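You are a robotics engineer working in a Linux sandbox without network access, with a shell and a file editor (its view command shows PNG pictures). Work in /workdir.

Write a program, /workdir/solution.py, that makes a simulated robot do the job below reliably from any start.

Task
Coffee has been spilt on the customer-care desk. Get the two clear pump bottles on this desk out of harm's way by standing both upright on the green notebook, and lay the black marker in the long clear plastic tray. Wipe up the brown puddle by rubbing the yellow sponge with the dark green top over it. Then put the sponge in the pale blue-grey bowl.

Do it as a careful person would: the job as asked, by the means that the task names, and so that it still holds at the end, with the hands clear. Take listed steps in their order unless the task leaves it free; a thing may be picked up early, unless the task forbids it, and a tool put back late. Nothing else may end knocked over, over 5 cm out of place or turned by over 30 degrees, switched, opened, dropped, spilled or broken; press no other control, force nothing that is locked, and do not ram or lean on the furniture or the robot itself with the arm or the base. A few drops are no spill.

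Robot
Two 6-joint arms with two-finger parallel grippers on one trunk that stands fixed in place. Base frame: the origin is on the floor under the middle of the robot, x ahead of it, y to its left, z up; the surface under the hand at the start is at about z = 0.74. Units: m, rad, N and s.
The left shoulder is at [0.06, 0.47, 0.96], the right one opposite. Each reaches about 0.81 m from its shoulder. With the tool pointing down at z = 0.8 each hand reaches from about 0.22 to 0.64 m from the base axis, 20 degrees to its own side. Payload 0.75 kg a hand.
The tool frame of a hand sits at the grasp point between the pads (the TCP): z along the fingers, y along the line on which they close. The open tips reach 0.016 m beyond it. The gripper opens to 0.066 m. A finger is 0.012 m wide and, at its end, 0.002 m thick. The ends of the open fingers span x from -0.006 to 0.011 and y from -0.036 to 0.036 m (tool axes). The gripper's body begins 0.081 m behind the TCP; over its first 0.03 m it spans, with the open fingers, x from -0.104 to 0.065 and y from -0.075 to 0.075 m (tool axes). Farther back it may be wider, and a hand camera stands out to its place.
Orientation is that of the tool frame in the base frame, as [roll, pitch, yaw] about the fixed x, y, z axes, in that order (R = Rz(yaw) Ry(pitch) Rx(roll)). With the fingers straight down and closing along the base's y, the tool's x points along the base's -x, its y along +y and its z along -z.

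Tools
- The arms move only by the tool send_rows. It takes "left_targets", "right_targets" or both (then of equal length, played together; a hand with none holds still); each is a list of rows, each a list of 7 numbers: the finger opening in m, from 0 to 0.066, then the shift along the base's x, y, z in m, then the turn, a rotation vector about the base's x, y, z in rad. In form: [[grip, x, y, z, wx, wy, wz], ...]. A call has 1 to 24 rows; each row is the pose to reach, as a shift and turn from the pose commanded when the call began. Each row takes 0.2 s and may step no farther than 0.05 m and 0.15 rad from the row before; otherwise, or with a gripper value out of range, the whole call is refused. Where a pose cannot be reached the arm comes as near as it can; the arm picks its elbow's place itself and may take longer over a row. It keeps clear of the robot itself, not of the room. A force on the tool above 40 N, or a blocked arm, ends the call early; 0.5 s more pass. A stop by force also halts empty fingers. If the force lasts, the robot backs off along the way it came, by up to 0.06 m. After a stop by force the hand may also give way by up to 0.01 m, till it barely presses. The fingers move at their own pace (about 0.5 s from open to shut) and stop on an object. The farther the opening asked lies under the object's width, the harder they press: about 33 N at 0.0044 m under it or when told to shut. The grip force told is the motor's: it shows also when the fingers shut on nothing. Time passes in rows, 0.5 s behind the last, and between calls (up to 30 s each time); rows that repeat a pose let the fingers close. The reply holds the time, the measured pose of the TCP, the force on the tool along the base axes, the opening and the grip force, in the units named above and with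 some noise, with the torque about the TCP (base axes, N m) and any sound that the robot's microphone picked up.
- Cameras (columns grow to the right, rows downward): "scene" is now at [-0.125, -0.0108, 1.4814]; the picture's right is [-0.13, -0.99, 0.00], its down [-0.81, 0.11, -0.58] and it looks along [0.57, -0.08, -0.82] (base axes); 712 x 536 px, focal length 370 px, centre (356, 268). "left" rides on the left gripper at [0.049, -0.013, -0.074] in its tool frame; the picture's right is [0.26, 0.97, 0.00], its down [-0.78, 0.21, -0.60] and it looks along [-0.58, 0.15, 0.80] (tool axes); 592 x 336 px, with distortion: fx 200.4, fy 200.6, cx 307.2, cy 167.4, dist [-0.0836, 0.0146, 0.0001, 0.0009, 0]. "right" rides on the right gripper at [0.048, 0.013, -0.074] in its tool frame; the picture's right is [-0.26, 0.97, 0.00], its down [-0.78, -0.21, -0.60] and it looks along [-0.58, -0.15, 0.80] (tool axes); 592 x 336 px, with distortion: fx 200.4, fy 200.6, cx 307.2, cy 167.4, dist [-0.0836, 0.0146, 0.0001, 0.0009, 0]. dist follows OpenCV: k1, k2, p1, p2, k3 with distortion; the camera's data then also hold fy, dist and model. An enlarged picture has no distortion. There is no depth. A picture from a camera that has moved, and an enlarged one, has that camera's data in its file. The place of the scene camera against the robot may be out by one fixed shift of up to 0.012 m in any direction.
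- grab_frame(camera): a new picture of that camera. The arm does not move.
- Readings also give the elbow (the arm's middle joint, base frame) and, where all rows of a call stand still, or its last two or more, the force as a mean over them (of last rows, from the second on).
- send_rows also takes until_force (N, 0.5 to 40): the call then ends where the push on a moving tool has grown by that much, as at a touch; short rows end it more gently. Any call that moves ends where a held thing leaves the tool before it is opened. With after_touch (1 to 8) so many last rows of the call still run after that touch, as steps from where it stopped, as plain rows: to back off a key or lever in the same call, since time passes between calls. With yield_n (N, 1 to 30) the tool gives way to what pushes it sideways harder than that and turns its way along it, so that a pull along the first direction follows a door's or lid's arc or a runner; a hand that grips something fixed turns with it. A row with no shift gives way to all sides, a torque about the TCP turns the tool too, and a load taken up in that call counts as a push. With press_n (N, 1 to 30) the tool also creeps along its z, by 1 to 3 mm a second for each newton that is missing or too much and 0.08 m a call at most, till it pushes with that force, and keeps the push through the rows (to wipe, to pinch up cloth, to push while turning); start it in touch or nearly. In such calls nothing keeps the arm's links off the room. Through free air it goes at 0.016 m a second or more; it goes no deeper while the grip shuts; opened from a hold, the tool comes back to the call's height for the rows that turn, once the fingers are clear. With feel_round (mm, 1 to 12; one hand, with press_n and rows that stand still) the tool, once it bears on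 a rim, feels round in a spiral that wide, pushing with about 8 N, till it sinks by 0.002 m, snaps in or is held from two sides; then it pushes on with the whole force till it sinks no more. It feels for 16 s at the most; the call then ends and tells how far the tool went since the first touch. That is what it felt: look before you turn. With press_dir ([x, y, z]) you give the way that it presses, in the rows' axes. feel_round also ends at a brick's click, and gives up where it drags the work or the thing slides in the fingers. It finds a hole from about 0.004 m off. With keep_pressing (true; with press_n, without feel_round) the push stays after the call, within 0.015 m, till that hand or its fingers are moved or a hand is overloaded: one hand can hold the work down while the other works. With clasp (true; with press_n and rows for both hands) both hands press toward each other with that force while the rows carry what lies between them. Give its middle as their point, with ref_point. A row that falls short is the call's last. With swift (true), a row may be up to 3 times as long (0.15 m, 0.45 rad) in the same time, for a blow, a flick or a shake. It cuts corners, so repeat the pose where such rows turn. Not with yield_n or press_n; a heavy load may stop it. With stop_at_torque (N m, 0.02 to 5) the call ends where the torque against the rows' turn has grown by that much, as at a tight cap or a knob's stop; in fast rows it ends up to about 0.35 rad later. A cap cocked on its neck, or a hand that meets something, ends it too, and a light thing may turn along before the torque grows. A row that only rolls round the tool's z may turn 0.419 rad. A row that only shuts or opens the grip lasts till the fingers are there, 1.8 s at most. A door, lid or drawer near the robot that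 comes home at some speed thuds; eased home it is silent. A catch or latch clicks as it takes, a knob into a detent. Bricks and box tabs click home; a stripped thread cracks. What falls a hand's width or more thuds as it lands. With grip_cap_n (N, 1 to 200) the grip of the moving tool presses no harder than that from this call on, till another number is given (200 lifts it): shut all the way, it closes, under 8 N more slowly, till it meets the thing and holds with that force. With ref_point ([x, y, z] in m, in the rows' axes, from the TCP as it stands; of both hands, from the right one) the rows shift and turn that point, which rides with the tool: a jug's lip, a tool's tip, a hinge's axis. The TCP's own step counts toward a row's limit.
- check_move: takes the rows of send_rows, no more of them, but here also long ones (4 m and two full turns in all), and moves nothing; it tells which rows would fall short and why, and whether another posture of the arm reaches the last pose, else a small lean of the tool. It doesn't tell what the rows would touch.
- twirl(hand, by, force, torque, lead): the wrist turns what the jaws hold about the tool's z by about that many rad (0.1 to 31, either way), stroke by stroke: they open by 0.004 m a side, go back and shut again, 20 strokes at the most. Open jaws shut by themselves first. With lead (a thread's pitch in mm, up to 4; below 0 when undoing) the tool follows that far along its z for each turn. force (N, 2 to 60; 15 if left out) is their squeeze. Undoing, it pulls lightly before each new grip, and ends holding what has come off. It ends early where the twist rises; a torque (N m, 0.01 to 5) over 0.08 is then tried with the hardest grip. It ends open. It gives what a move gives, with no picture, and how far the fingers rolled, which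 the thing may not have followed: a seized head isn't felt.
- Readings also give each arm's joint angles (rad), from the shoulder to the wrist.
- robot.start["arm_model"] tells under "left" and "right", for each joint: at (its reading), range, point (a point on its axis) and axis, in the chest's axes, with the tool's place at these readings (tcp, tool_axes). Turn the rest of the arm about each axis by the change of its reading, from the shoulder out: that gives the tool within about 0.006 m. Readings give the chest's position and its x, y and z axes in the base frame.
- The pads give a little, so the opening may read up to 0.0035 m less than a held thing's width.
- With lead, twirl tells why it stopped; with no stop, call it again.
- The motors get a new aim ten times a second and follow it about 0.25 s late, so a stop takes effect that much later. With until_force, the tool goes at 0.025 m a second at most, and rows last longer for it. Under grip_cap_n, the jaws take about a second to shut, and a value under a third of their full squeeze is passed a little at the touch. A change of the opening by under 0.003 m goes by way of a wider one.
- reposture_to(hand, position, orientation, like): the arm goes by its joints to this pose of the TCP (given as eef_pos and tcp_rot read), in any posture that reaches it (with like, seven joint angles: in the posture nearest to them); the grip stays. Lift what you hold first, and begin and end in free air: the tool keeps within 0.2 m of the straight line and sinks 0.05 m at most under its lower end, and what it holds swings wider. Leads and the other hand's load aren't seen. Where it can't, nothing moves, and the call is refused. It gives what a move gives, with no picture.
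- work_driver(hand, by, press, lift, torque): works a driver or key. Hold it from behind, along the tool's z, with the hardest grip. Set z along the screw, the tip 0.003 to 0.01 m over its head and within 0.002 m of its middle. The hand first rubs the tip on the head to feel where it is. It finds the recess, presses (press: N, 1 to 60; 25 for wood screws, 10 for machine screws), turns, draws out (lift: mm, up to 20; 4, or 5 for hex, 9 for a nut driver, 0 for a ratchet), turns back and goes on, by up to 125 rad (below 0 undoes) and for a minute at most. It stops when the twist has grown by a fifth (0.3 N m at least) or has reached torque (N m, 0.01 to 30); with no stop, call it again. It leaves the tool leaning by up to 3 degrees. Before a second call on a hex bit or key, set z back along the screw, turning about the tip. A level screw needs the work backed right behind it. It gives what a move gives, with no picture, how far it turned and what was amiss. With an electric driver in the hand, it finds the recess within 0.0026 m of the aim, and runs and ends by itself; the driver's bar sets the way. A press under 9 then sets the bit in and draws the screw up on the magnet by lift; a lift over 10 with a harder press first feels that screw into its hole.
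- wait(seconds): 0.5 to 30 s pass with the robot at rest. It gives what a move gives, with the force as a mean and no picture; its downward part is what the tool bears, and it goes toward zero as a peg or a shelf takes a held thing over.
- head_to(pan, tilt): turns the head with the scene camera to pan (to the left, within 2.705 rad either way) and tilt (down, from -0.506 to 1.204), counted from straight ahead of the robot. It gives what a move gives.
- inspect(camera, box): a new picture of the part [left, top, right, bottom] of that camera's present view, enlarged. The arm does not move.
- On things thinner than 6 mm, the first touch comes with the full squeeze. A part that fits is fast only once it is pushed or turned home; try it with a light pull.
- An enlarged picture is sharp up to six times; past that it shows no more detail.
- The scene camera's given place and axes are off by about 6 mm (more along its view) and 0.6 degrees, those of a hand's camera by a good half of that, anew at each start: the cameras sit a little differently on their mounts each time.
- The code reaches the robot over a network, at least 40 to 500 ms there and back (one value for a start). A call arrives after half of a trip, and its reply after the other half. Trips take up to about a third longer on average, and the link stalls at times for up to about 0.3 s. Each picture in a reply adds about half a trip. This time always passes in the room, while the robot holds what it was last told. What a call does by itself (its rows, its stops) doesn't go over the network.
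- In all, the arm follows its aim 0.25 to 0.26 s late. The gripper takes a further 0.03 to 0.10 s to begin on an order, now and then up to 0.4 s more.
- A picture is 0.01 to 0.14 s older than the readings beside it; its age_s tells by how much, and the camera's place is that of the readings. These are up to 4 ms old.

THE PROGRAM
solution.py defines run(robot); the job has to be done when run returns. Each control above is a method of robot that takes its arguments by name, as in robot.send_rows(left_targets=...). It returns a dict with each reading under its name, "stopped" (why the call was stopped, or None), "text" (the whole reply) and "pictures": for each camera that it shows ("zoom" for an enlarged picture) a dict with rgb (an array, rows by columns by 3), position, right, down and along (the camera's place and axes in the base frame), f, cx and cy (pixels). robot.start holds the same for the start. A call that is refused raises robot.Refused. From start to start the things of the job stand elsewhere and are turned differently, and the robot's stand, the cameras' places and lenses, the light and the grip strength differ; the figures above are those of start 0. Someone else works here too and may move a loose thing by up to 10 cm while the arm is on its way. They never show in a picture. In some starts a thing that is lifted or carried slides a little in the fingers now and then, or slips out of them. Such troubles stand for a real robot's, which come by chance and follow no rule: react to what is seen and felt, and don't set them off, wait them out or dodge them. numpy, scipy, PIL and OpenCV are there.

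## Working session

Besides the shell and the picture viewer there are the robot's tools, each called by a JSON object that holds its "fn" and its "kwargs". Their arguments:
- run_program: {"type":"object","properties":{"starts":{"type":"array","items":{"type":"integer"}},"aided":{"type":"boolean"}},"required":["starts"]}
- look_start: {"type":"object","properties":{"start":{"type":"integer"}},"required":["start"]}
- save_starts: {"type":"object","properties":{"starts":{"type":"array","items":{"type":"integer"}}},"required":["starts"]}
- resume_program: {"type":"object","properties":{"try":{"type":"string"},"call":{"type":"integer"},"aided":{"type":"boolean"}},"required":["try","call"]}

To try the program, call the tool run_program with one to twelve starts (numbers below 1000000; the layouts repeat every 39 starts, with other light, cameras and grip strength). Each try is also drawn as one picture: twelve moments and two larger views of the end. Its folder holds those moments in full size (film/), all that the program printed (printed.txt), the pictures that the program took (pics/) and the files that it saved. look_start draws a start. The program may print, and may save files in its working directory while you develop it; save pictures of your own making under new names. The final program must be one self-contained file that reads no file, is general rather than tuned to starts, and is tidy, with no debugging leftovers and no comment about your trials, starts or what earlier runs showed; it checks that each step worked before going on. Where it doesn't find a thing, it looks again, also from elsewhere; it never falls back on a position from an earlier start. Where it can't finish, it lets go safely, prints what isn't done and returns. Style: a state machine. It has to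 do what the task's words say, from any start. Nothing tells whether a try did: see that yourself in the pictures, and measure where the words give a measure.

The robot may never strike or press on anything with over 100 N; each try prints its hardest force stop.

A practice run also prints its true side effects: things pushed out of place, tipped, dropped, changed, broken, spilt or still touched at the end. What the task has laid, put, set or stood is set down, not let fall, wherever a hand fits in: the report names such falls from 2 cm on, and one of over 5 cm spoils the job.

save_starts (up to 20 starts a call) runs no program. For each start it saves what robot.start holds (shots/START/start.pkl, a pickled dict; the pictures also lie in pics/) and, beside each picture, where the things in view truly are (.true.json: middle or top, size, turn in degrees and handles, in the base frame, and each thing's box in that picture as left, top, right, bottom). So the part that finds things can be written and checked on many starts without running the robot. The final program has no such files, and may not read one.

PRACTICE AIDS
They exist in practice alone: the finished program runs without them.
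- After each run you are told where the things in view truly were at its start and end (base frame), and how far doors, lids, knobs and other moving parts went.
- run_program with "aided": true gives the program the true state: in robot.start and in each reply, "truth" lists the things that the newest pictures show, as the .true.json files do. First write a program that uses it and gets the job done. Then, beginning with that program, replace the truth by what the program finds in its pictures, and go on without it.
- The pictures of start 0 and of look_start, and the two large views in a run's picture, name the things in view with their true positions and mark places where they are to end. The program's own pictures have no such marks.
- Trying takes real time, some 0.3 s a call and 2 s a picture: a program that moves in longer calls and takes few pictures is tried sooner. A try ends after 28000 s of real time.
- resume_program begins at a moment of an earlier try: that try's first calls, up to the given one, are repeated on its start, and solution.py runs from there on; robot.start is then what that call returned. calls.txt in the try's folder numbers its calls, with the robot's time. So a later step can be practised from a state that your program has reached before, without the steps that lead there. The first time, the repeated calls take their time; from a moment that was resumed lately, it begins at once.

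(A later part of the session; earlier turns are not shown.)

View /workdir/dev/b.png

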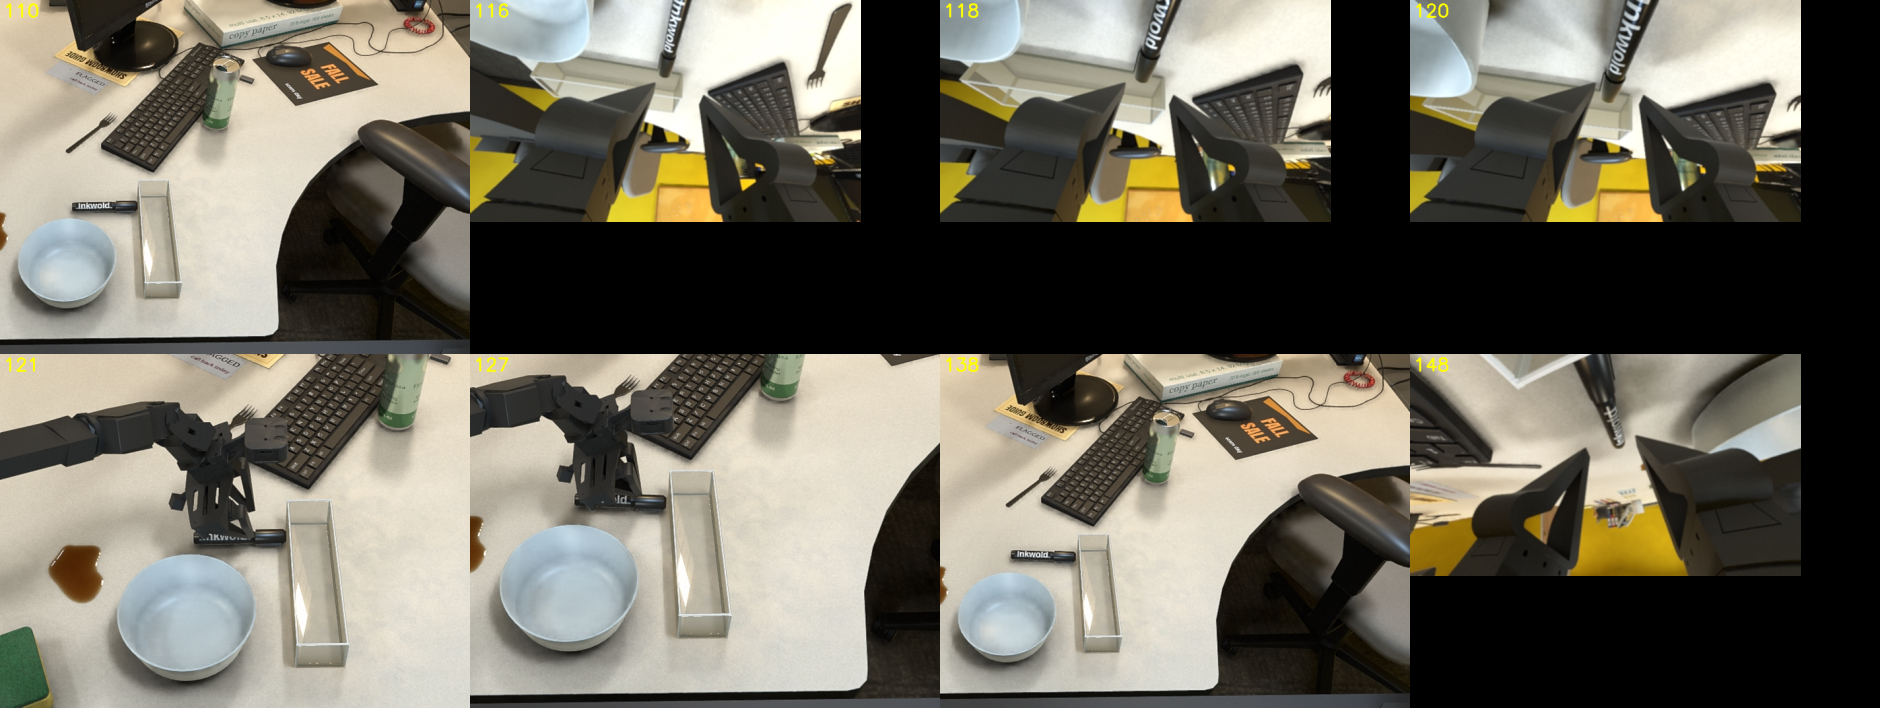

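View /workdir/dev/a.png

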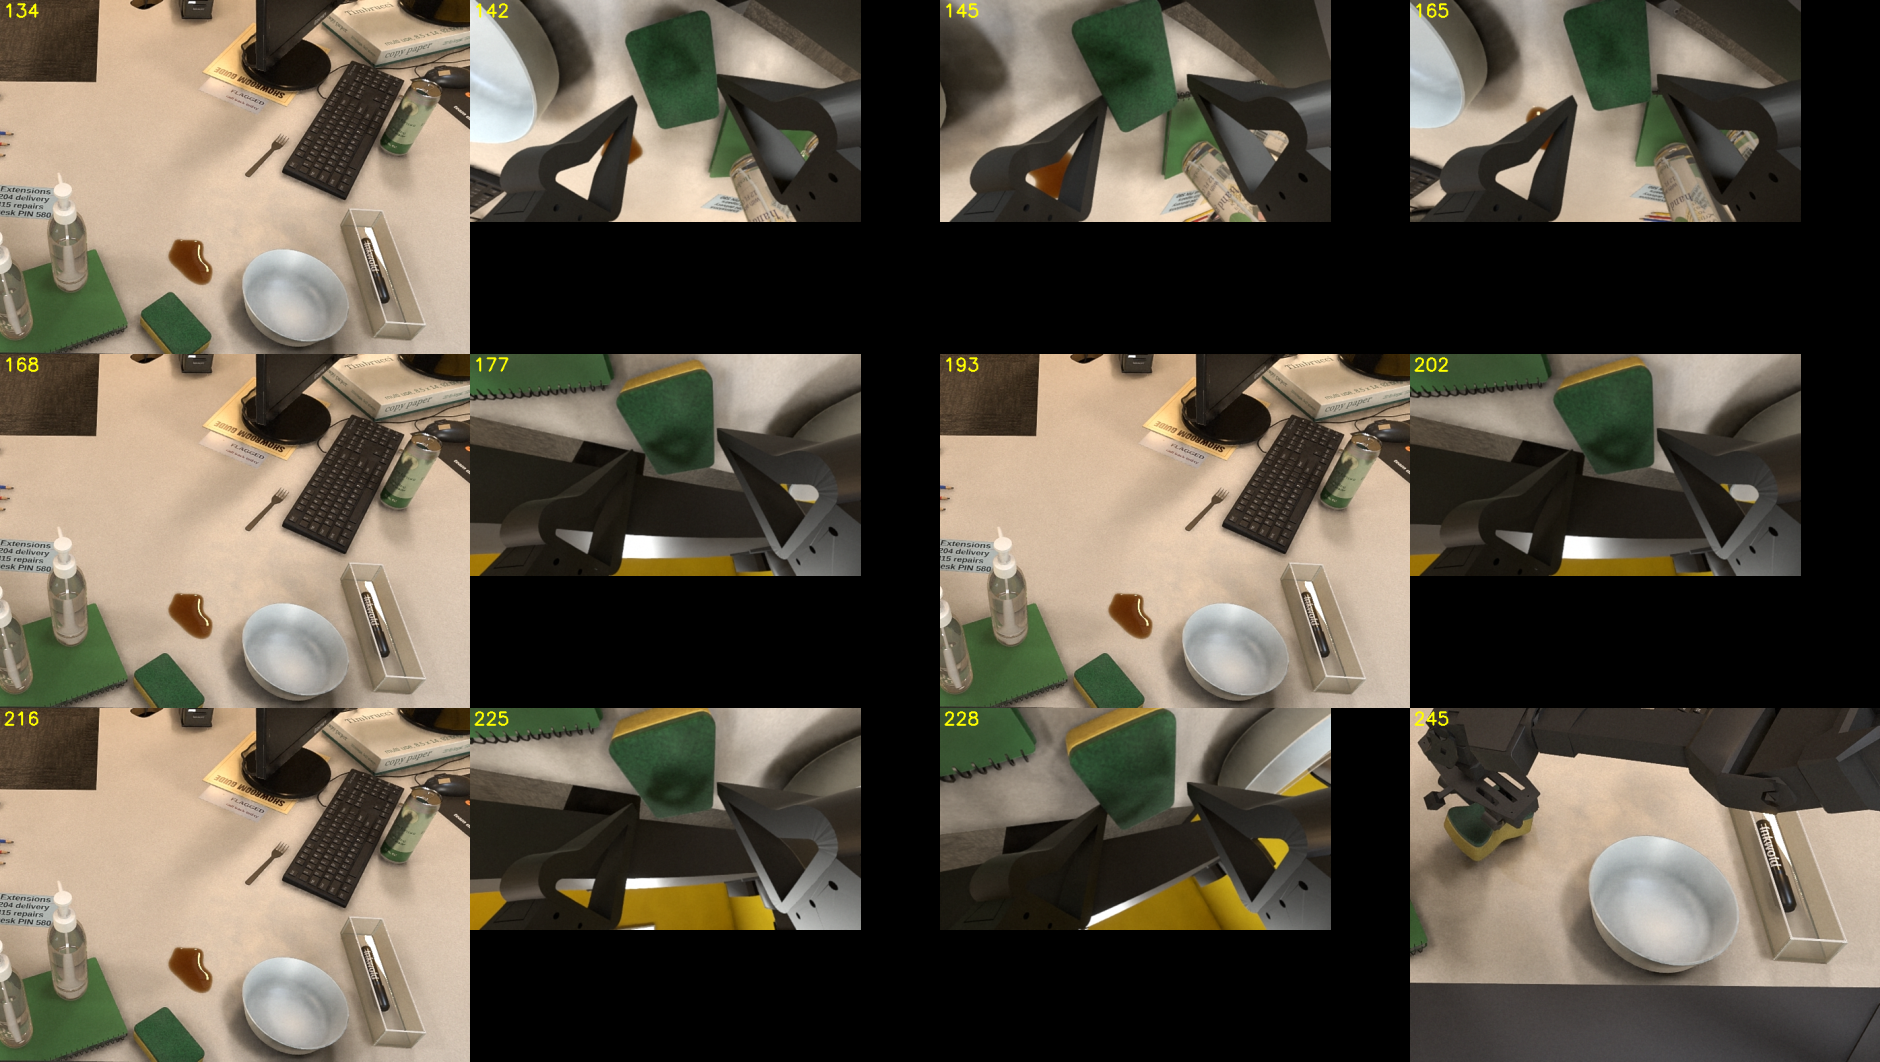

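{"fn": "run_program", "kwargs": {"starts": [1083,1084,1085,1086,1087,1088,1090,1091,1092,1093,1094,1107], "aided": false}}

```text
start 1083: the program ran to its end; ended at 355 s after 195 calls; force stops 0; side effects: none; picture: runs/074_start1083/film.png
truly, at the start (base frame, m): front sanitizer bottle middle [0.593, -0.008, 0.835], turned 93.0 degrees; notebook middle [0.432, 0.178, 0.746], turned -66.0 degrees; back sanitizer bottle middle [0.67, -0.133, 0.831], turned 125.0 degrees; marker middle [0.53, -0.283, 0.749], turned -180.0 degrees; acrylic pen tray top [0.452, -0.38, 0.743], turned 180.0 degrees; sponge middle [0.305, -0.048, 0.756]; plastic bowl middle [0.39, -0.21, 0.768], turned 180.0 degrees; front sanitizer bottle pump middle [0.596, -0.011, 0.95], slid to -0.0 (shut 0.0, open 0.013); acrylic pen tray middle [0.452, -0.38, 0.764], turned 180.0 degrees; back sanitizer bottle pump middle [0.667, -0.13, 0.942], slid to -0.0 (shut 0.0, open 0.013); marker cap middle [0.529, -0.331, 0.75], turned -180.0 degrees; extension card middle [0.61, 0.21, 0.74], turned -94.0 degrees; control key middle [0.641, -0.384, 0.754], slid to 0.0 (shut 0.0, open 0.003); caps key middle [0.666, -0.356, 0.756], slid to 0.0 (shut 0.0, open 0.003); shift key middle [0.659, -0.374, 0.755], slid to 0.0 (shut 0.0, open 0.003); tab key middle [0.675, -0.339, 0.757], slid to 0.0 (shut 0.0, open 0.003)
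truly, at the end (base frame, m): front sanitizer bottle middle [0.472, 0.21, 0.848], turned 103.0 degrees; notebook middle [0.432, 0.178, 0.746], turned -66.0 degrees; back sanitizer bottle middle [0.388, 0.165, 0.844], turned 159.0 degrees; marker middle [0.461, -0.378, 0.753], turned 91.0 degrees; acrylic pen tray top [0.453, -0.378, 0.743], turned 180.0 degrees; sponge middle [0.393, -0.208, 0.76]; plastic bowl middle [0.393, -0.208, 0.768], turned 177.0 degrees; front sanitizer bottle pump middle [0.476, 0.208, 0.963], slid to -0.0 (shut 0.0, open 0.013); marker cap middle [0.414, -0.378, 0.754], turned 91.0 degrees; acrylic pen tray middle [0.453, -0.378, 0.764], turned 180.0 degrees; back sanitizer bottle pump middle [0.384, 0.166, 0.955], slid to -0.0 (shut 0.0, open 0.013)
truly, parts that move: front sanitizer bottle pump slides from 0 (shut) to 13 (open) mm: -0 at the start, -0 to -0 on the way, -0 at the end; back sanitizer bottle pump slides from 0 (shut) to 13 (open) mm: -0 at the start, -0 to -0 on the way, -0 at the end; control key slides from 0 (shut) to 3 (open) mm: 0 at the start, 0 to 0 on the way, 0 at the end; caps key slides from 0 (shut) to 3 (open) mm: 0 at the start, 0 to 0 on the way, 0 at the end; shift key slides from 0 (shut) to 3 (open) mm: 0 at the start, 0 to 0 on the way, 0 at the end; tab key slides from 0 (shut) to 3 (open) mm: 0 at the start, 0 to 0 on the way, 0 at the end; tick key slides from 0 (shut) to 3 (open) mm: 0 at the start, 0 to 0 on the way, 0 at the end; escape key slides from 0 (shut) to 3 (open) mm: 0 at the start, 0 to 0 on the way, 0 at the end
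The job is done.

start 1084: the program ran to its end; ended at 333 s after 186 calls; force stops 0; side effects: none; picture: runs/074_start1084/film.png
truly, at the start (base frame, m): front sanitizer bottle middle [0.532, 0.01, 0.835], turned 81.0 degrees; notebook middle [0.386, 0.201, 0.746], turned 160.0 degrees; back sanitizer bottle middle [0.558, -0.143, 0.831], turned 124.0 degrees; marker middle [0.48, -0.283, 0.749], turned -180.0 degrees; acrylic pen tray top [0.402, -0.38, 0.743], turned 180.0 degrees; sponge middle [0.282, 0.005, 0.756]; plastic bowl middle [0.335, -0.197, 0.768], turned 154.0 degrees; back sanitizer bottle pump middle [0.555, -0.14, 0.942], slid to -0.0 (shut 0.0, open 0.013); front sanitizer bottle pump middle [0.534, 0.006, 0.95], slid to -0.0 (shut 0.0, open 0.013); marker cap middle [0.479, -0.331, 0.75], turned -180.0 degrees; acrylic pen tray middle [0.402, -0.38, 0.764], turned 180.0 degrees; tick key middle [0.632, -0.32, 0.758], slid to 0.0 (shut 0.0, open 0.003); tab key middle [0.625, -0.339, 0.757], slid to 0.0 (shut 0.0, open 0.003); escape key middle [0.644, -0.302, 0.759], slid to 0.0 (shut 0.0, open 0.003); control key middle [0.591, -0.384, 0.754], slid to 0.0 (shut 0.0, open 0.003); caps key middle [0.616, -0.356, 0.756], slid to 0.0 (shut 0.0, open 0.003)
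truly, at the end (base frame, m): front sanitizer bottle middle [0.393, 0.244, 0.848], turned 91.0 degrees; notebook middle [0.386, 0.201, 0.746], turned 160.0 degrees; back sanitizer bottle middle [0.348, 0.154, 0.844], turned 157.0 degrees; marker middle [0.402, -0.38, 0.753], turned 99.0 degrees; acrylic pen tray top [0.402, -0.38, 0.743], turned -179.0 degrees; sponge middle [0.332, -0.196, 0.761]; plastic bowl middle [0.331, -0.197, 0.768], turned 153.0 degrees; front sanitizer bottle pump middle [0.396, 0.241, 0.963], slid to -0.0 (shut 0.0, open 0.013); marker cap middle [0.355, -0.387, 0.754], turned 99.0 degrees; acrylic pen tray middle [0.402, -0.38, 0.764], turned -179.0 degrees; back sanitizer bottle pump middle [0.344, 0.156, 0.955], slid to -0.0 (shut 0.0, open 0.013); mug middle [0.59, 0.68, 0.787], turned 20.0 degrees; ticket card middle [0.57, 0.37, 0.74], turned -87.0 degrees; control key middle [0.591, -0.384, 0.754], slid to 0.0 (shut 0.0, open 0.003)
truly, parts that move: back sanitizer bottle pump slides from 0 (shut) to 13 (open) mm: -0 at the start, -0 to -0 on the way, -0 at the end; front sanitizer bottle pump slides from 0 (shut) to 13 (open) mm: -0 at the start, -0 to -0 on the way, -0 at the end; tick key slides from 0 (shut) to 3 (open) mm: 0 at the start, 0 to 0 on the way, 0 at the end; tab key slides from 0 (shut) to 3 (open) mm: 0 at the start, 0 to 0 on the way, 0 at the end; escape key slides from 0 (shut) to 3 (open) mm: 0 at the start, 0 to 0 on the way, 0 at the end; control key slides from 0 (shut) to 3 (open) mm: 0 at the start, 0 to 0 on the way, 0 at the end; caps key slides from 0 (shut) to 3 (open) mm: 0 at the start, 0 to 0 on the way, 0 at the end; function key slides from 0 (shut) to 3 (open) mm: 0 at the start, 0 to 0 on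 the way, 0 at the end
The job is done.

start 1085: the program ran to its end; ended at 364 s after 205 calls; force stops 0; side effects: none; picture: runs/074_start1085/film.png
truly, at the start (base frame, m): front sanitizer bottle middle [0.531, 0.08, 0.835], turned -86.0 degrees; notebook middle [0.322, 0.269, 0.746], turned 149.0 degrees; back sanitizer bottle middle [0.555, -0.026, 0.831], turned 129.0 degrees; marker middle [0.48, -0.233, 0.749], turned -180.0 degrees; acrylic pen tray top [0.402, -0.33, 0.743], turned 180.0 degrees; sponge middle [0.291, 0.024, 0.756]; plastic bowl middle [0.346, -0.152, 0.768], turned 87.0 degrees; front sanitizer bottle pump middle [0.528, 0.083, 0.95], slid to -0.0 (shut 0.0, open 0.013); back sanitizer bottle pump middle [0.552, -0.023, 0.942], slid to -0.0 (shut 0.0, open 0.013); acrylic pen tray middle [0.402, -0.33, 0.764], turned 180.0 degrees; marker cap middle [0.479, -0.281, 0.75], turned -180.0 degrees; extension card middle [0.56, 0.26, 0.74], turned -94.0 degrees; tick key middle [0.632, -0.27, 0.758], slid to 0.0 (shut 0.0, open 0.003); control key middle [0.591, -0.334, 0.754], slid to 0.0 (shut 0.0, open 0.003); tab key middle [0.625, -0.289, 0.757], slid to 0.0 (shut 0.0, open 0.003); escape key middle [0.644, -0.252, 0.759], slid to 0.0 (shut 0.0, open 0.003)
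truly, at the end (base frame, m): front sanitizer bottle middle [0.342, 0.322, 0.848], turned -74.0 degrees; notebook middle [0.322, 0.269, 0.746], turned 149.0 degrees; back sanitizer bottle middle [0.3, 0.226, 0.844], turned 158.0 degrees; marker middle [0.409, -0.333, 0.753], turned 95.0 degrees; acrylic pen tray top [0.402, -0.334, 0.743], turned -178.0 degrees; sponge middle [0.346, -0.152, 0.761]; plastic bowl middle [0.344, -0.151, 0.768], turned 90.0 degrees; front sanitizer bottle pump middle [0.339, 0.324, 0.963], slid to -0.0 (shut 0.0, open 0.013); back sanitizer bottle pump middle [0.296, 0.227, 0.955], slid to -0.0 (shut 0.0, open 0.013); marker cap middle [0.361, -0.336, 0.754], turned 95.0 degrees; acrylic pen tray middle [0.402, -0.334, 0.764], turned -178.0 degrees; ticket card middle [0.57, 0.42, 0.74], turned -87.0 degrees; mug middle [0.59, 0.73, 0.787], turned 20.0 degrees
truly, parts that move: front sanitizer bottle pump slides from 0 (shut) to 13 (open) mm: -0 at the start, -0 to -0 on the way, -0 at the end; back sanitizer bottle pump slides from 0 (shut) to 13 (open) mm: -0 at the start, -0 to -0 on the way, -0 at the end; tick key slides from 0 (shut) to 3 (open) mm: 0 at the start, 0 to 0 on the way, 0 at the end; control key slides from 0 (shut) to 3 (open) mm: 0 at the start, 0 to 0 on the way, 0 at the end; tab key slides from 0 (shut) to 3 (open) mm: 0 at the start, 0 to 0 on the way, 0 at the end; escape key slides from 0 (shut) to 3 (open) mm: 0 at the start, 0 to 0 on the way, 0 at the end; caps key slides from 0 (shut) to 3 (open) mm: 0 at the start, 0 to 0 on the way, 0 at the end; one key slides from 0 (shut) to 3 (open) mm: 0 at the start, 0 to 0 on the way, 0 at the end
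Setback in carry_bottle: the fingers do not hold the bottle well
The job is done.

start 1086: the program ran to its end; ended at 342 s after 174 calls; force stops 0; side effects: none; picture: runs/074_start1086/film.png
truly, at the start (base frame, m): front sanitizer bottle middle [0.448, 0.023, 0.835], turned 127.0 degrees; notebook middle [0.348, 0.199, 0.746], turned 5.0 degrees; back sanitizer bottle middle [0.53, -0.097, 0.831], turned -93.0 degrees; marker middle [0.43, -0.283, 0.749], turned -180.0 degrees; acrylic pen tray top [0.352, -0.38, 0.743], turned 180.0 degrees; sponge middle [0.311, 0.011, 0.756]; plastic bowl middle [0.285, -0.229, 0.768], turned -38.0 degrees; front sanitizer bottle pump middle [0.452, 0.022, 0.95], slid to -0.0 (shut 0.0, open 0.013); back sanitizer bottle pump middle [0.53, -0.101, 0.942], slid to -0.0 (shut 0.0, open 0.013); marker cap middle [0.429, -0.33, 0.75], turned -180.0 degrees; acrylic pen tray middle [0.352, -0.38, 0.764], turned 180.0 degrees; extension card middle [0.51, 0.21, 0.74], turned -94.0 degrees; tick key middle [0.582, -0.32, 0.758], slid to 0.0 (shut 0.0, open 0.003); control key middle [0.541, -0.384, 0.754], slid to 0.0 (shut 0.0, open 0.003); tab key middle [0.575, -0.339, 0.757], slid to 0.0 (shut 0.0, open 0.003); caps key middle [0.566, -0.356, 0.756], slid to 0.0 (shut 0.0, open 0.003)
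truly, at the end (base frame, m): front sanitizer bottle middle [0.361, 0.245, 0.848], turned 139.0 degrees; notebook middle [0.348, 0.199, 0.746], turned 5.0 degrees; back sanitizer bottle middle [0.367, 0.154, 0.844], turned -67.0 degrees; marker middle [0.36, -0.387, 0.753], turned 89.0 degrees; acrylic pen tray top [0.353, -0.385, 0.743], turned 179.0 degrees; sponge middle [0.287, -0.231, 0.76]; plastic bowl middle [0.287, -0.231, 0.768], turned -38.0 degrees; front sanitizer bottle pump middle [0.365, 0.246, 0.963], slid to -0.0 (shut 0.0, open 0.013); acrylic pen tray middle [0.353, -0.385, 0.764], turned 179.0 degrees; marker cap middle [0.312, -0.386, 0.754], turned 89.0 degrees; mug middle [0.54, 0.68, 0.787], turned 20.0 degrees; back sanitizer bottle pump middle [0.369, 0.15, 0.955], slid to -0.0 (shut 0.0, open 0.013); control key middle [0.541, -0.384, 0.754], slid to 0.0 (shut 0.0, open 0.003); function key middle [0.561, -0.398, 0.754], slid to 0.0 (shut 0.0, open 0.003); ticket card middle [0.52, 0.37, 0.74], turned -87.0 degrees; shift key middle [0.559, -0.374, 0.755], slid to 0.0 (shut 0.0, open 0.003)
truly, parts that move: front sanitizer bottle pump slides from 0 (shut) to 13 (open) mm: -0 at the start, -0 to -0 on the way, -0 at the end; back sanitizer bottle pump slides from 0 (shut) to 13 (open) mm: -0 at the start, -0 to -0 on the way, -0 at the end; tick key slides from 0 (shut) to 3 (open) mm: 0 at the start, 0 to 0 on the way, 0 at the end; control key slides from 0 (shut) to 3 (open) mm: 0 at the start, 0 to 0 on the way, 0 at the end; tab key slides from 0 (shut) to 3 (open) mm: 0 at the start, 0 to 0 on the way, 0 at the end; caps key slides from 0 (shut) to 3 (open) mm: 0 at the start, 0 to 0 on the way, 0 at the end; escape key slides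 from 0 (shut) to 3 (open) mm: 0 at the start, 0 to 0 on the way, 0 at the end; function key slides from 0 (shut) to 3 (open) mm: 0 at the start, 0 to 0 on the way, 0 at the end
The job is done.

start 1087: the program ran to its end; ended at 441 s after 218 calls; force stops 0; side effects: none; picture: runs/074_start1087/film.png
truly, at the start (base frame, m): front sanitizer bottle middle [0.534, 0.122, 0.835], turned 17.0 degrees; notebook middle [0.35, 0.298, 0.746], turned -82.0 degrees; back sanitizer bottle middle [0.638, 0.092, 0.831], turned 32.0 degrees; marker middle [0.48, -0.183, 0.749], turned -180.0 degrees; acrylic pen tray top [0.402, -0.28, 0.743], turned 180.0 degrees; sponge middle [0.3, 0.068, 0.756]; plastic bowl middle [0.341, -0.125, 0.768], turned -64.0 degrees; front sanitizer bottle pump middle [0.532, 0.118, 0.95], slid to -0.0 (shut 0.0, open 0.013); acrylic pen tray middle [0.402, -0.28, 0.764], turned 180.0 degrees; back sanitizer bottle pump middle [0.641, 0.094, 0.942], slid to -0.0 (shut 0.0, open 0.013); marker cap middle [0.479, -0.231, 0.75], turned -180.0 degrees; extension card middle [0.56, 0.31, 0.74], turned -94.0 degrees; control key middle [0.591, -0.284, 0.754], slid to 0.0 (shut 0.0, open 0.003); caps key middle [0.616, -0.256, 0.756], slid to 0.0 (shut 0.0, open 0.003); tab key middle [0.625, -0.239, 0.757], slid to 0.0 (shut 0.0, open 0.003); tick key middle [0.632, -0.22, 0.758], slid to 0.0 (shut 0.0, open 0.003)
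truly, at the end (base frame, m): front sanitizer bottle middle [0.382, 0.314, 0.848], turned 28.0 degrees; notebook middle [0.35, 0.298, 0.746], turned -82.0 degrees; back sanitizer bottle middle [0.308, 0.288, 0.844], turned 32.0 degrees; marker middle [0.415, -0.287, 0.753], turned 91.0 degrees; acrylic pen tray top [0.403, -0.284, 0.743], turned 180.0 degrees; sponge middle [0.334, -0.133, 0.762]; plastic bowl middle [0.331, -0.13, 0.768], turned -61.0 degrees; front sanitizer bottle pump middle [0.381, 0.31, 0.963], slid to -0.0 (shut 0.0, open 0.013); back sanitizer bottle pump middle [0.311, 0.29, 0.955], slid to -0.0 (shut 0.0, open 0.013); marker cap middle [0.368, -0.286, 0.754], turned 91.0 degrees; acrylic pen tray middle [0.403, -0.284, 0.764], turned 180.0 degrees; ticket card middle [0.57, 0.47, 0.74], turned -87.0 degrees
truly, parts that move: front sanitizer bottle pump slides from 0 (shut) to 13 (open) mm: -0 at the start, -0 to -0 on the way, -0 at the end; back sanitizer bottle pump slides from 0 (shut) to 13 (open) mm: -0 at the start, -0 to -0 on the way, -0 at the end; control key slides from 0 (shut) to 3 (open) mm: 0 at the start, 0 to 0 on the way, 0 at the end; caps key slides from 0 (shut) to 3 (open) mm: 0 at the start, 0 to 0 on the way, 0 at the end; tab key slides from 0 (shut) to 3 (open) mm: 0 at the start, 0 to 0 on the way, 0 at the end; tick key slides from 0 (shut) to 3 (open) mm: 0 at the start, 0 to 0 on the way, 0 at the end; shift key slides from 0 (shut) to 3 (open) mm: 0 at the start, 0 to 0 on the way, 0 at the end; escape key slides from 0 (shut) to 3 (open) mm: 0 at the start, 0 to 0 on the way, 0 at the end
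The job is done.

start 1088: the program ran to its end; ended at 331 s after 186 calls; force stops 0; side effects: none; picture: runs/074_start1088/film.png
truly, at the start (base frame, m): front sanitizer bottle middle [0.57, -0.026, 0.835], turned 177.0 degrees; notebook middle [0.352, 0.175, 0.746], turned 169.0 degrees; back sanitizer bottle middle [0.622, -0.144, 0.831], turned 170.0 degrees; marker middle [0.53, -0.333, 0.749], turned -180.0 degrees; acrylic pen tray top [0.452, -0.43, 0.743], turned 180.0 degrees; sponge middle [0.333, -0.028, 0.756]; plastic bowl middle [0.381, -0.243, 0.768], turned 82.0 degrees; back sanitizer bottle pump middle [0.618, -0.144, 0.942], slid to -0.0 (shut 0.0, open 0.013); acrylic pen tray middle [0.452, -0.43, 0.764], turned 180.0 degrees; marker cap middle [0.529, -0.381, 0.75], turned -180.0 degrees; front sanitizer bottle pump middle [0.573, -0.023, 0.95], slid to -0.0 (shut 0.0, open 0.013); control key middle [0.641, -0.434, 0.754], slid to 0.0 (shut 0.0, open 0.003); caps key middle [0.666, -0.406, 0.756], slid to 0.0 (shut 0.0, open 0.003); tab key middle [0.675, -0.389, 0.757], slid to 0.0 (shut 0.0, open 0.003); tick key middle [0.682, -0.37, 0.758], slid to 0.0 (shut 0.0, open 0.003); shift key middle [0.659, -0.424, 0.755], slid to 0.0 (shut 0.0, open 0.003)
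truly, at the end (base frame, m): front sanitizer bottle middle [0.373, 0.216, 0.848], turned -178.0 degrees; notebook middle [0.352, 0.175, 0.746], turned 169.0 degrees; back sanitizer bottle middle [0.327, 0.143, 0.844], turned -149.0 degrees; marker middle [0.458, -0.435, 0.753], turned 89.0 degrees; acrylic pen tray top [0.453, -0.434, 0.743], turned 178.0 degrees; sponge middle [0.383, -0.243, 0.76]; plastic bowl middle [0.383, -0.243, 0.768], turned 84.0 degrees; front sanitizer bottle pump middle [0.376, 0.22, 0.963], slid to -0.0 (shut 0.0, open 0.013); marker cap middle [0.411, -0.433, 0.754], turned 89.0 degrees; acrylic pen tray middle [0.453, -0.434, 0.764], turned 178.0 degrees; back sanitizer bottle pump middle [0.324, 0.141, 0.955], slid to -0.0 (shut 0.0, open 0.013); mug middle [0.64, 0.63, 0.787], turned 20.0 degrees
truly, parts that move: back sanitizer bottle pump slides from 0 (shut) to 13 (open) mm: -0 at the start, -0 to -0 on the way, -0 at the end; front sanitizer bottle pump slides from 0 (shut) to 13 (open) mm: -0 at the start, -0 to -0 on the way, -0 at the end; control key slides from 0 (shut) to 3 (open) mm: 0 at the start, 0 to 0 on the way, 0 at the end; caps key slides from 0 (shut) to 3 (open) mm: 0 at the start, 0 to 0 on the way, 0 at the end; tab key slides from 0 (shut) to 3 (open) mm: 0 at the start, 0 to 0 on the way, 0 at the end; tick key slides from 0 (shut) to 3 (open) mm: 0 at the start, 0 to 0 on the way, 0 at the end; shift key slides from 0 (shut) to 3 (open) mm: 0 at the start, 0 to 0 on the way, 0 at the end; escape key slides from 0 (shut) to 3 (open) mm: 0 at the start, 0 to 0 on the way, 0 at the end
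The job is done.

start 1090: the program ran to its end; ended at 321 s after 183 calls; force stops 0; side effects: none; picture: runs/074_start1090/film.png
truly, at the start (base frame, m): front sanitizer bottle middle [0.585, 0.002, 0.835], turned -46.0 degrees; notebook middle [0.418, 0.104, 0.746], turned 90.0 degrees; back sanitizer bottle middle [0.66, -0.105, 0.831], turned -28.0 degrees; marker middle [0.53, -0.283, 0.749], turned -180.0 degrees; acrylic pen tray top [0.452, -0.38, 0.743], turned 180.0 degrees; sponge middle [0.375, -0.039, 0.756]; plastic bowl middle [0.39, -0.195, 0.768], turned -178.0 degrees; acrylic pen tray middle [0.452, -0.38, 0.764], turned 180.0 degrees; marker cap middle [0.529, -0.331, 0.75], turned -180.0 degrees; control key middle [0.641, -0.384, 0.754], slid to 0.0 (shut 0.0, open 0.003); back sanitizer bottle pump middle [0.664, -0.107, 0.942], slid to -0.0 (shut 0.0, open 0.013); shift key middle [0.659, -0.374, 0.755], slid to 0.0 (shut 0.0, open 0.003); caps key middle [0.666, -0.356, 0.756], slid to 0.0 (shut 0.0, open 0.003); function key middle [0.661, -0.398, 0.754], slid to 0.0 (shut 0.0, open 0.003); tab key middle [0.675, -0.339, 0.757], slid to 0.0 (shut 0.0, open 0.003); tick key middle [0.682, -0.32, 0.758], slid to 0.0 (shut 0.0, open 0.003)
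truly, at the end (base frame, m): front sanitizer bottle middle [0.46, 0.112, 0.848], turned -54.0 degrees; notebook middle [0.418, 0.104, 0.746], turned 90.0 degrees; back sanitizer bottle middle [0.36, 0.148, 0.844], turned 4.0 degrees; marker middle [0.46, -0.385, 0.753], turned 89.0 degrees; acrylic pen tray top [0.453, -0.384, 0.743], turned 179.0 degrees; sponge middle [0.398, -0.192, 0.761]; plastic bowl middle [0.399, -0.194, 0.768], turned 179.0 degrees; marker cap middle [0.413, -0.384, 0.754], turned 89.0 degrees; acrylic pen tray middle [0.453, -0.384, 0.764], turned 179.0 degrees; back sanitizer bottle pump middle [0.365, 0.149, 0.955], slid to -0.0 (shut 0.0, open 0.013); front sanitizer bottle pump middle [0.456, 0.113, 0.963], slid to -0.0 (shut 0.0, open 0.013)
truly, parts that move: control key slides from 0 (shut) to 3 (open) mm: 0 at the start, 0 to 0 on the way, 0 at the end; back sanitizer bottle pump slides from 0 (shut) to 13 (open) mm: -0 at the start, -0 to -0 on the way, -0 at the end; shift key slides from 0 (shut) to 3 (open) mm: 0 at the start, 0 to 0 on the way, 0 at the end; caps key slides from 0 (shut) to 3 (open) mm: 0 at the start, 0 to 0 on the way, 0 at the end; function key slides from 0 (shut) to 3 (open) mm: 0 at the start, 0 to 0 on the way, 0 at the end; tab key slides from 0 (shut) to 3 (open) mm: 0 at the start, 0 to 0 on the way, 0 at the end; tick key slides from 0 (shut) to 3 (open) mm: 0 at the start, 0 to 0 on the way, 0 at the end; front sanitizer bottle pump slides from 0 (shut) to 13 (open) mm: -0 at the start, -0 to -0 on the way, -0 at the end
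The job is done.

start 1091: the program ran to its end; ended at 354 s after 183 calls; force stops 0; side effects: none; picture: runs/074_start1091/film.png
truly, at the start (base frame, m): front sanitizer bottle middle [0.558, 0.029, 0.835], turned -161.0 degrees; notebook middle [0.358, 0.216, 0.746], turned 124.0 degrees; back sanitizer bottle middle [0.553, -0.088, 0.831], turned -101.0 degrees; marker middle [0.48, -0.283, 0.749], turned -180.0 degrees; acrylic pen tray top [0.402, -0.38, 0.743], turned 180.0 degrees; sponge middle [0.282, -0.055, 0.756]; plastic bowl middle [0.34, -0.21, 0.768], turned 180.0 degrees; front sanitizer bottle pump middle [0.56, 0.033, 0.95], slid to -0.0 (shut 0.0, open 0.013); acrylic pen tray middle [0.402, -0.38, 0.764], turned 180.0 degrees; marker cap middle [0.479, -0.331, 0.75], turned -180.0 degrees; back sanitizer bottle pump middle [0.553, -0.092, 0.942], slid to -0.0 (shut 0.0, open 0.013); control key middle [0.591, -0.384, 0.754], slid to 0.0 (shut 0.0, open 0.003); shift key middle [0.609, -0.374, 0.755], slid to 0.0 (shut 0.0, open 0.003); caps key middle [0.616, -0.356, 0.756], slid to 0.0 (shut 0.0, open 0.003); tab key middle [0.625, -0.339, 0.757], slid to 0.0 (shut 0.0, open 0.003); function key middle [0.611, -0.398, 0.754], slid to 0.0 (shut 0.0, open 0.003)
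truly, at the end (base frame, m): front sanitizer bottle middle [0.392, 0.256, 0.848], turned -153.0 degrees; notebook middle [0.358, 0.216, 0.746], turned 124.0 degrees; back sanitizer bottle middle [0.307, 0.193, 0.844], turned -63.0 degrees; marker middle [0.41, -0.381, 0.753], turned 96.0 degrees; acrylic pen tray top [0.403, -0.381, 0.743], turned -180.0 degrees; sponge middle [0.344, -0.209, 0.761]; plastic bowl middle [0.343, -0.21, 0.768], turned 179.0 degrees; front sanitizer bottle pump middle [0.393, 0.26, 0.963], slid to -0.0 (shut 0.0, open 0.013); marker cap middle [0.363, -0.384, 0.754], turned 96.0 degrees; back sanitizer bottle pump middle [0.31, 0.189, 0.955], slid to -0.0 (shut 0.0, open 0.013); acrylic pen tray middle [0.403, -0.381, 0.764], turned -180.0 degrees; mug middle [0.59, 0.68, 0.787], turned 20.0 degrees; control key middle [0.591, -0.384, 0.754], slid to 0.0 (shut 0.0, open 0.003); ticket card middle [0.57, 0.37, 0.74], turned -87.0 degrees; function key middle [0.611, -0.398, 0.754], slid to 0.0 (shut 0.0, open 0.003)
truly, parts that move: front sanitizer bottle pump slides from 0 (shut) to 13 (open) mm: -0 at the start, -0 to -0 on the way, -0 at the end; back sanitizer bottle pump slides from 0 (shut) to 13 (open) mm: -0 at the start, -0 to -0 on the way, -0 at the end; control key slides from 0 (shut) to 3 (open) mm: 0 at the start, 0 to 0 on the way, 0 at the end; shift key slides from 0 (shut) to 3 (open) mm: 0 at the start, 0 to 0 on the way, 0 at the end; caps key slides from 0 (shut) to 3 (open) mm: 0 at the start, 0 to 0 on the way, 0 at the end; tab key slides from 0 (shut) to 3 (open) mm: 0 at the start, 0 to 0 on the way, 0 at the end; function key slides from 0 (shut) to 3 (open) mm: 0 at the start, 0 to 0 on the way, 0 at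 the end; tick key slides from 0 (shut) to 3 (open) mm: 0 at the start, 0 to 0 on the way, 0 at the end
The job is done.

start 1092: the program ran to its end; ended at 323 s after 175 calls; force stops 0; side effects: none; picture: runs/074_start1092/film.png
truly, at the start (base frame, m): front sanitizer bottle middle [0.547, 0.009, 0.835], turned 172.0 degrees; notebook middle [0.369, 0.113, 0.746], turned -45.0 degrees; back sanitizer bottle middle [0.643, -0.13, 0.831], turned 67.0 degrees; marker middle [0.48, -0.283, 0.749], turned -180.0 degrees; acrylic pen tray top [0.402, -0.38, 0.743], turned 180.0 degrees; sponge middle [0.285, -0.076, 0.756]; plastic bowl middle [0.342, -0.224, 0.768], turned -165.0 degrees; marker cap middle [0.479, -0.331, 0.75], turned -180.0 degrees; acrylic pen tray middle [0.402, -0.38, 0.764], turned 180.0 degrees; back sanitizer bottle pump middle [0.644, -0.126, 0.942], slid to -0.0 (shut 0.0, open 0.013); control key middle [0.591, -0.384, 0.754], slid to 0.0 (shut 0.0, open 0.003); caps key middle [0.616, -0.356, 0.756], slid to 0.0 (shut 0.0, open 0.003); shift key middle [0.609, -0.374, 0.755], slid to 0.0 (shut 0.0, open 0.003); mug middle [0.59, 0.68, 0.787], turned 20.0 degrees; tab key middle [0.625, -0.339, 0.757], slid to 0.0 (shut 0.0, open 0.003); tick key middle [0.632, -0.32, 0.758], slid to 0.0 (shut 0.0, open 0.003)
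truly, at the end (base frame, m): front sanitizer bottle middle [0.404, 0.157, 0.848], turned 173.0 degrees; notebook middle [0.369, 0.113, 0.746], turned -45.0 degrees; back sanitizer bottle middle [0.358, 0.083, 0.844], turned 98.0 degrees; marker middle [0.409, -0.377, 0.753], turned 91.0 degrees; acrylic pen tray top [0.403, -0.378, 0.743], turned 180.0 degrees; sponge middle [0.34, -0.223, 0.76]; plastic bowl middle [0.34, -0.223, 0.768], turned -165.0 degrees; marker cap middle [0.361, -0.377, 0.754], turned 91.0 degrees; acrylic pen tray middle [0.403, -0.378, 0.764], turned 180.0 degrees; front sanitizer bottle pump middle [0.408, 0.159, 0.963], slid to -0.0 (shut 0.0, open 0.013); mug middle [0.59, 0.68, 0.787], turned 20.0 degrees; control key middle [0.591, -0.384, 0.754], slid to 0.0 (shut 0.0, open 0.003); ticket card middle [0.57, 0.37, 0.74], turned -87.0 degrees; function key middle [0.611, -0.398, 0.754], slid to 0.0 (shut 0.0, open 0.003)
truly, parts that move: back sanitizer bottle pump slides from 0 (shut) to 13 (open) mm: -0 at the start, -0 to -0 on the way, -0 at the end; control key slides from 0 (shut) to 3 (open) mm: 0 at the start, 0 to 0 on the way, 0 at the end; caps key slides from 0 (shut) to 3 (open) mm: 0 at the start, 0 to 0 on the way, 0 at the end; shift key slides from 0 (shut) to 3 (open) mm: 0 at the start, 0 to 0 on the way, 0 at the end; tab key slides from 0 (shut) to 3 (open) mm: 0 at the start, 0 to 0 on the way, 0 at the end; tick key slides from 0 (shut) to 3 (open) mm: 0 at the start, 0 to 0 on the way, 0 at the end; function key slides from 0 (shut) to 3 (open) mm: 0 at the start, 0 to 0 on the way, 0 at the end; front sanitizer bottle pump slides from 0 (shut) to 13 (open) mm: -0 at the start, -0 to -0 on the way, -0 at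 the end
The job is done.

start 1093: the program ran to its end; ended at 332 s after 177 calls; force stops 0; side effects: none; picture: runs/074_start1093/film.png
truly, at the start (base frame, m): front sanitizer bottle middle [0.581, 0.067, 0.835], turned 168.0 degrees; notebook middle [0.374, 0.173, 0.746], turned 132.0 degrees; back sanitizer bottle middle [0.634, -0.092, 0.831], turned 42.0 degrees; marker middle [0.53, -0.233, 0.749], turned -180.0 degrees; acrylic pen tray top [0.452, -0.33, 0.743], turned 180.0 degrees; sponge middle [0.37, -0.01, 0.756]; plastic bowl middle [0.384, -0.177, 0.768], turned 39.0 degrees; back sanitizer bottle pump middle [0.637, -0.089, 0.942], slid to -0.0 (shut 0.0, open 0.013); mug middle [0.64, 0.73, 0.787], turned 20.0 degrees; acrylic pen tray middle [0.452, -0.33, 0.764], turned 180.0 degrees; front sanitizer bottle pump middle [0.585, 0.069, 0.95], slid to -0.0 (shut 0.0, open 0.013); marker cap middle [0.529, -0.281, 0.75], turned -180.0 degrees; coaching phone speaker key middle [0.691, 0.831, 0.78], slid to 0.0 (shut 0.0, open 0.002); coaching phone mute key middle [0.709, 0.831, 0.801], slid to 0.0 (shut 0.0, open 0.002); coaching phone hold key middle [0.727, 0.831, 0.823], slid to 0.0 (shut 0.0, open 0.002); coaching phone hash key middle [0.691, 0.865, 0.78], slid to 0.0 (shut 0.0, open 0.002)
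truly, at the end (base frame, m): front sanitizer bottle middle [0.409, 0.202, 0.848], turned 167.0 degrees; notebook middle [0.374, 0.173, 0.746], turned 132.0 degrees; back sanitizer bottle middle [0.331, 0.161, 0.844], turned 76.0 degrees; marker middle [0.459, -0.335, 0.753], turned 93.0 degrees; acrylic pen tray top [0.452, -0.334, 0.743], turned -179.0 degrees; sponge middle [0.386, -0.176, 0.76]; plastic bowl middle [0.386, -0.176, 0.768], turned 38.0 degrees; front sanitizer bottle pump middle [0.413, 0.204, 0.963], slid to -0.0 (shut 0.0, open 0.013); back sanitizer bottle pump middle [0.332, 0.165, 0.955], slid to -0.0 (shut 0.0, open 0.013); marker cap middle [0.411, -0.336, 0.754], turned 93.0 degrees; acrylic pen tray middle [0.452, -0.334, 0.764], turned -179.0 degrees
truly, parts that move: back sanitizer bottle pump slides from 0 (shut) to 13 (open) mm: -0 at the start, -0 to -0 on the way, -0 at the end; front sanitizer bottle pump slides from 0 (shut) to 13 (open) mm: -0 at the start, -0 to -0 on the way, -0 at the end; coaching phone speaker key slides from 0 (shut) to 2 (open) mm: 0 at the start, 0 to 0 on the way, 0 at the end; coaching phone mute key slides from 0 (shut) to 2 (open) mm: 0 at the start, 0 to 0 on the way, 0 at the end; coaching phone hold key slides from 0 (shut) to 2 (open) mm: 0 at the start, 0 to 0 on the way, 0 at the end; coaching phone hash key slides from 0 (shut) to 2 (open) mm: 0 at the start, 0 to 0 on the way, 0 at the end; escape key slides from 0 (shut) to 3 (open) mm: 0 at the start, 0 to 0 on the way, 0 at the end; tick key slides from 0 (shut) to 3 (open) mm: 0 at the start, 0 to 0 on the way, 0 at the end
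The job is done.

start 1094: the program ran to its end; ended at 353 s after 185 calls; force stops 0; side effects: none; picture: runs/074_start1094/film.png
truly, at the start (base frame, m): front sanitizer bottle middle [0.546, 0.078, 0.835], turned 77.0 degrees; notebook middle [0.363, 0.242, 0.746], turned 35.0 degrees; back sanitizer bottle middle [0.574, -0.08, 0.831], turned -122.0 degrees; marker middle [0.48, -0.233, 0.749], turned -180.0 degrees; acrylic pen tray top [0.402, -0.33, 0.743], turned 180.0 degrees; sponge middle [0.31, 0.016, 0.756]; plastic bowl middle [0.342, -0.167, 0.768], turned 8.0 degrees; front sanitizer bottle pump middle [0.548, 0.074, 0.95], slid to -0.0 (shut 0.0, open 0.013); back sanitizer bottle pump middle [0.572, -0.084, 0.942], slid to -0.0 (shut 0.0, open 0.013); acrylic pen tray middle [0.402, -0.33, 0.764], turned 180.0 degrees; marker cap middle [0.479, -0.281, 0.75], turned -180.0 degrees; extension card middle [0.56, 0.26, 0.74], turned -94.0 degrees; control key middle [0.591, -0.334, 0.754], slid to 0.0 (shut 0.0, open 0.003); caps key middle [0.616, -0.306, 0.756], slid to 0.0 (shut 0.0, open 0.003); tab key middle [0.625, -0.289, 0.757], slid to 0.0 (shut 0.0, open 0.003); tick key middle [0.632, -0.27, 0.758], slid to 0.0 (shut 0.0, open 0.003)
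truly, at the end (base frame, m): front sanitizer bottle middle [0.336, 0.293, 0.848], turned 83.0 degrees; notebook middle [0.363, 0.242, 0.746], turned 35.0 degrees; back sanitizer bottle middle [0.375, 0.204, 0.844], turned -94.0 degrees; marker middle [0.411, -0.334, 0.753], turned 88.0 degrees; acrylic pen tray top [0.403, -0.334, 0.743], turned 177.0 degrees; sponge middle [0.346, -0.168, 0.76]; plastic bowl middle [0.346, -0.168, 0.768], turned 8.0 degrees; front sanitizer bottle pump middle [0.339, 0.29, 0.963], slid to -0.0 (shut 0.0, open 0.013); back sanitizer bottle pump middle [0.375, 0.199, 0.955], slid to -0.0 (shut 0.0, open 0.013); marker cap middle [0.364, -0.332, 0.754], turned 88.0 degrees; acrylic pen tray middle [0.403, -0.334, 0.764], turned 177.0 degrees; ticket card middle [0.57, 0.42, 0.74], turned -87.0 degrees; mug middle [0.59, 0.73, 0.787], turned 20.0 degrees
truly, parts that move: front sanitizer bottle pump slides from 0 (shut) to 13 (open) mm: -0 at the start, -0 to -0 on the way, -0 at the end; back sanitizer bottle pump slides from 0 (shut) to 13 (open) mm: -0 at the start, -0 to -0 on the way, -0 at the end; control key slides from 0 (shut) to 3 (open) mm: 0 at the start, 0 to 0 on the way, 0 at the end; caps key slides from 0 (shut) to 3 (open) mm: 0 at the start, 0 to 0 on the way, 0 at the end; tab key slides from 0 (shut) to 3 (open) mm: 0 at the start, 0 to 0 on the way, 0 at the end; tick key slides from 0 (shut) to 3 (open) mm: 0 at the start, 0 to 0 on the way, 0 at the end; shift key slides from 0 (shut) to 3 (open) mm: 0 at the start, 0 to 0 on the way, 0 at the end; escape key slides from 0 (shut) to 3 (open) mm: 0 at the start, 0 to 0 on the way, 0 at the end
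The job is done.

start 1107: the program ran to its end; ended at 438 s after 212 calls; force stops 0; side effects: none; picture: runs/074_start1107/film.png
truly, at the start (base frame, m): front sanitizer bottle middle [0.547, 0.059, 0.835], turned 172.0 degrees; notebook middle [0.331, 0.297, 0.746], turned -51.0 degrees; back sanitizer bottle middle [0.576, -0.034, 0.831], turned 124.0 degrees; marker middle [0.48, -0.233, 0.749], turned -180.0 degrees; acrylic pen tray top [0.402, -0.33, 0.743], turned 180.0 degrees; sponge middle [0.281, 0.074, 0.756]; plastic bowl middle [0.322, -0.164, 0.768], turned 88.0 degrees; back sanitizer bottle pump middle [0.573, -0.031, 0.942], slid to -0.0 (shut 0.0, open 0.013); front sanitizer bottle pump middle [0.55, 0.061, 0.95], slid to -0.0 (shut 0.0, open 0.013); acrylic pen tray middle [0.402, -0.33, 0.764], turned 180.0 degrees; marker cap middle [0.479, -0.281, 0.75], turned -180.0 degrees; tick key middle [0.632, -0.27, 0.758], slid to 0.0 (shut 0.0, open 0.003); escape key middle [0.644, -0.252, 0.759], slid to 0.0 (shut 0.0, open 0.003); tab key middle [0.625, -0.289, 0.757], slid to 0.0 (shut 0.0, open 0.003); control key middle [0.591, -0.334, 0.754], slid to 0.0 (shut 0.0, open 0.003); extension card middle [0.56, 0.26, 0.74], turned -94.0 degrees
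truly, at the end (base frame, m): front sanitizer bottle middle [0.371, 0.308, 0.848], turned -174.0 degrees; notebook middle [0.331, 0.297, 0.746], turned -51.0 degrees; back sanitizer bottle middle [0.28, 0.301, 0.844], turned 128.0 degrees; marker middle [0.411, -0.33, 0.753], turned 93.0 degrees; acrylic pen tray top [0.403, -0.33, 0.743], turned -180.0 degrees; sponge middle [0.322, -0.161, 0.761]; plastic bowl middle [0.32, -0.162, 0.768], turned 87.0 degrees; front sanitizer bottle pump middle [0.373, 0.312, 0.963], slid to -0.0 (shut 0.0, open 0.013); back sanitizer bottle pump middle [0.277, 0.304, 0.955], slid to -0.0 (shut 0.0, open 0.013); marker cap middle [0.363, -0.332, 0.754], turned 93.0 degrees; acrylic pen tray middle [0.403, -0.33, 0.764], turned -180.0 degrees; ticket card middle [0.57, 0.42, 0.74], turned -87.0 degrees; mug middle [0.59, 0.73, 0.787], turned 20.0 degrees
truly, parts that move: back sanitizer bottle pump slides from 0 (shut) to 13 (open) mm: -0 at the start, -0 to -0 on the way, -0 at the end; front sanitizer bottle pump slides from 0 (shut) to 13 (open) mm: -0 at the start, -0 to -0 on the way, -0 at the end; tick key slides from 0 (shut) to 3 (open) mm: 0 at the start, 0 to 0 on the way, 0 at the end; escape key slides from 0 (shut) to 3 (open) mm: 0 at the start, 0 to 0 on the way, 0 at the end; tab key slides from 0 (shut) to 3 (open) mm: 0 at the start, 0 to 0 on the way, 0 at the end; control key slides from 0 (shut) to 3 (open) mm: 0 at the start, 0 to 0 on the way, 0 at the end; caps key slides from 0 (shut) to 3 (open) mm: 0 at the start, 0 to 0 on the way, 0 at the end; one key slides from 0 (shut) to 3 (open) mm: 0 at the start, 0 to 0 on the way, 0 at the end
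Setback in carry_bottle: the fingers do not hold the bottle well
The job is done.
```

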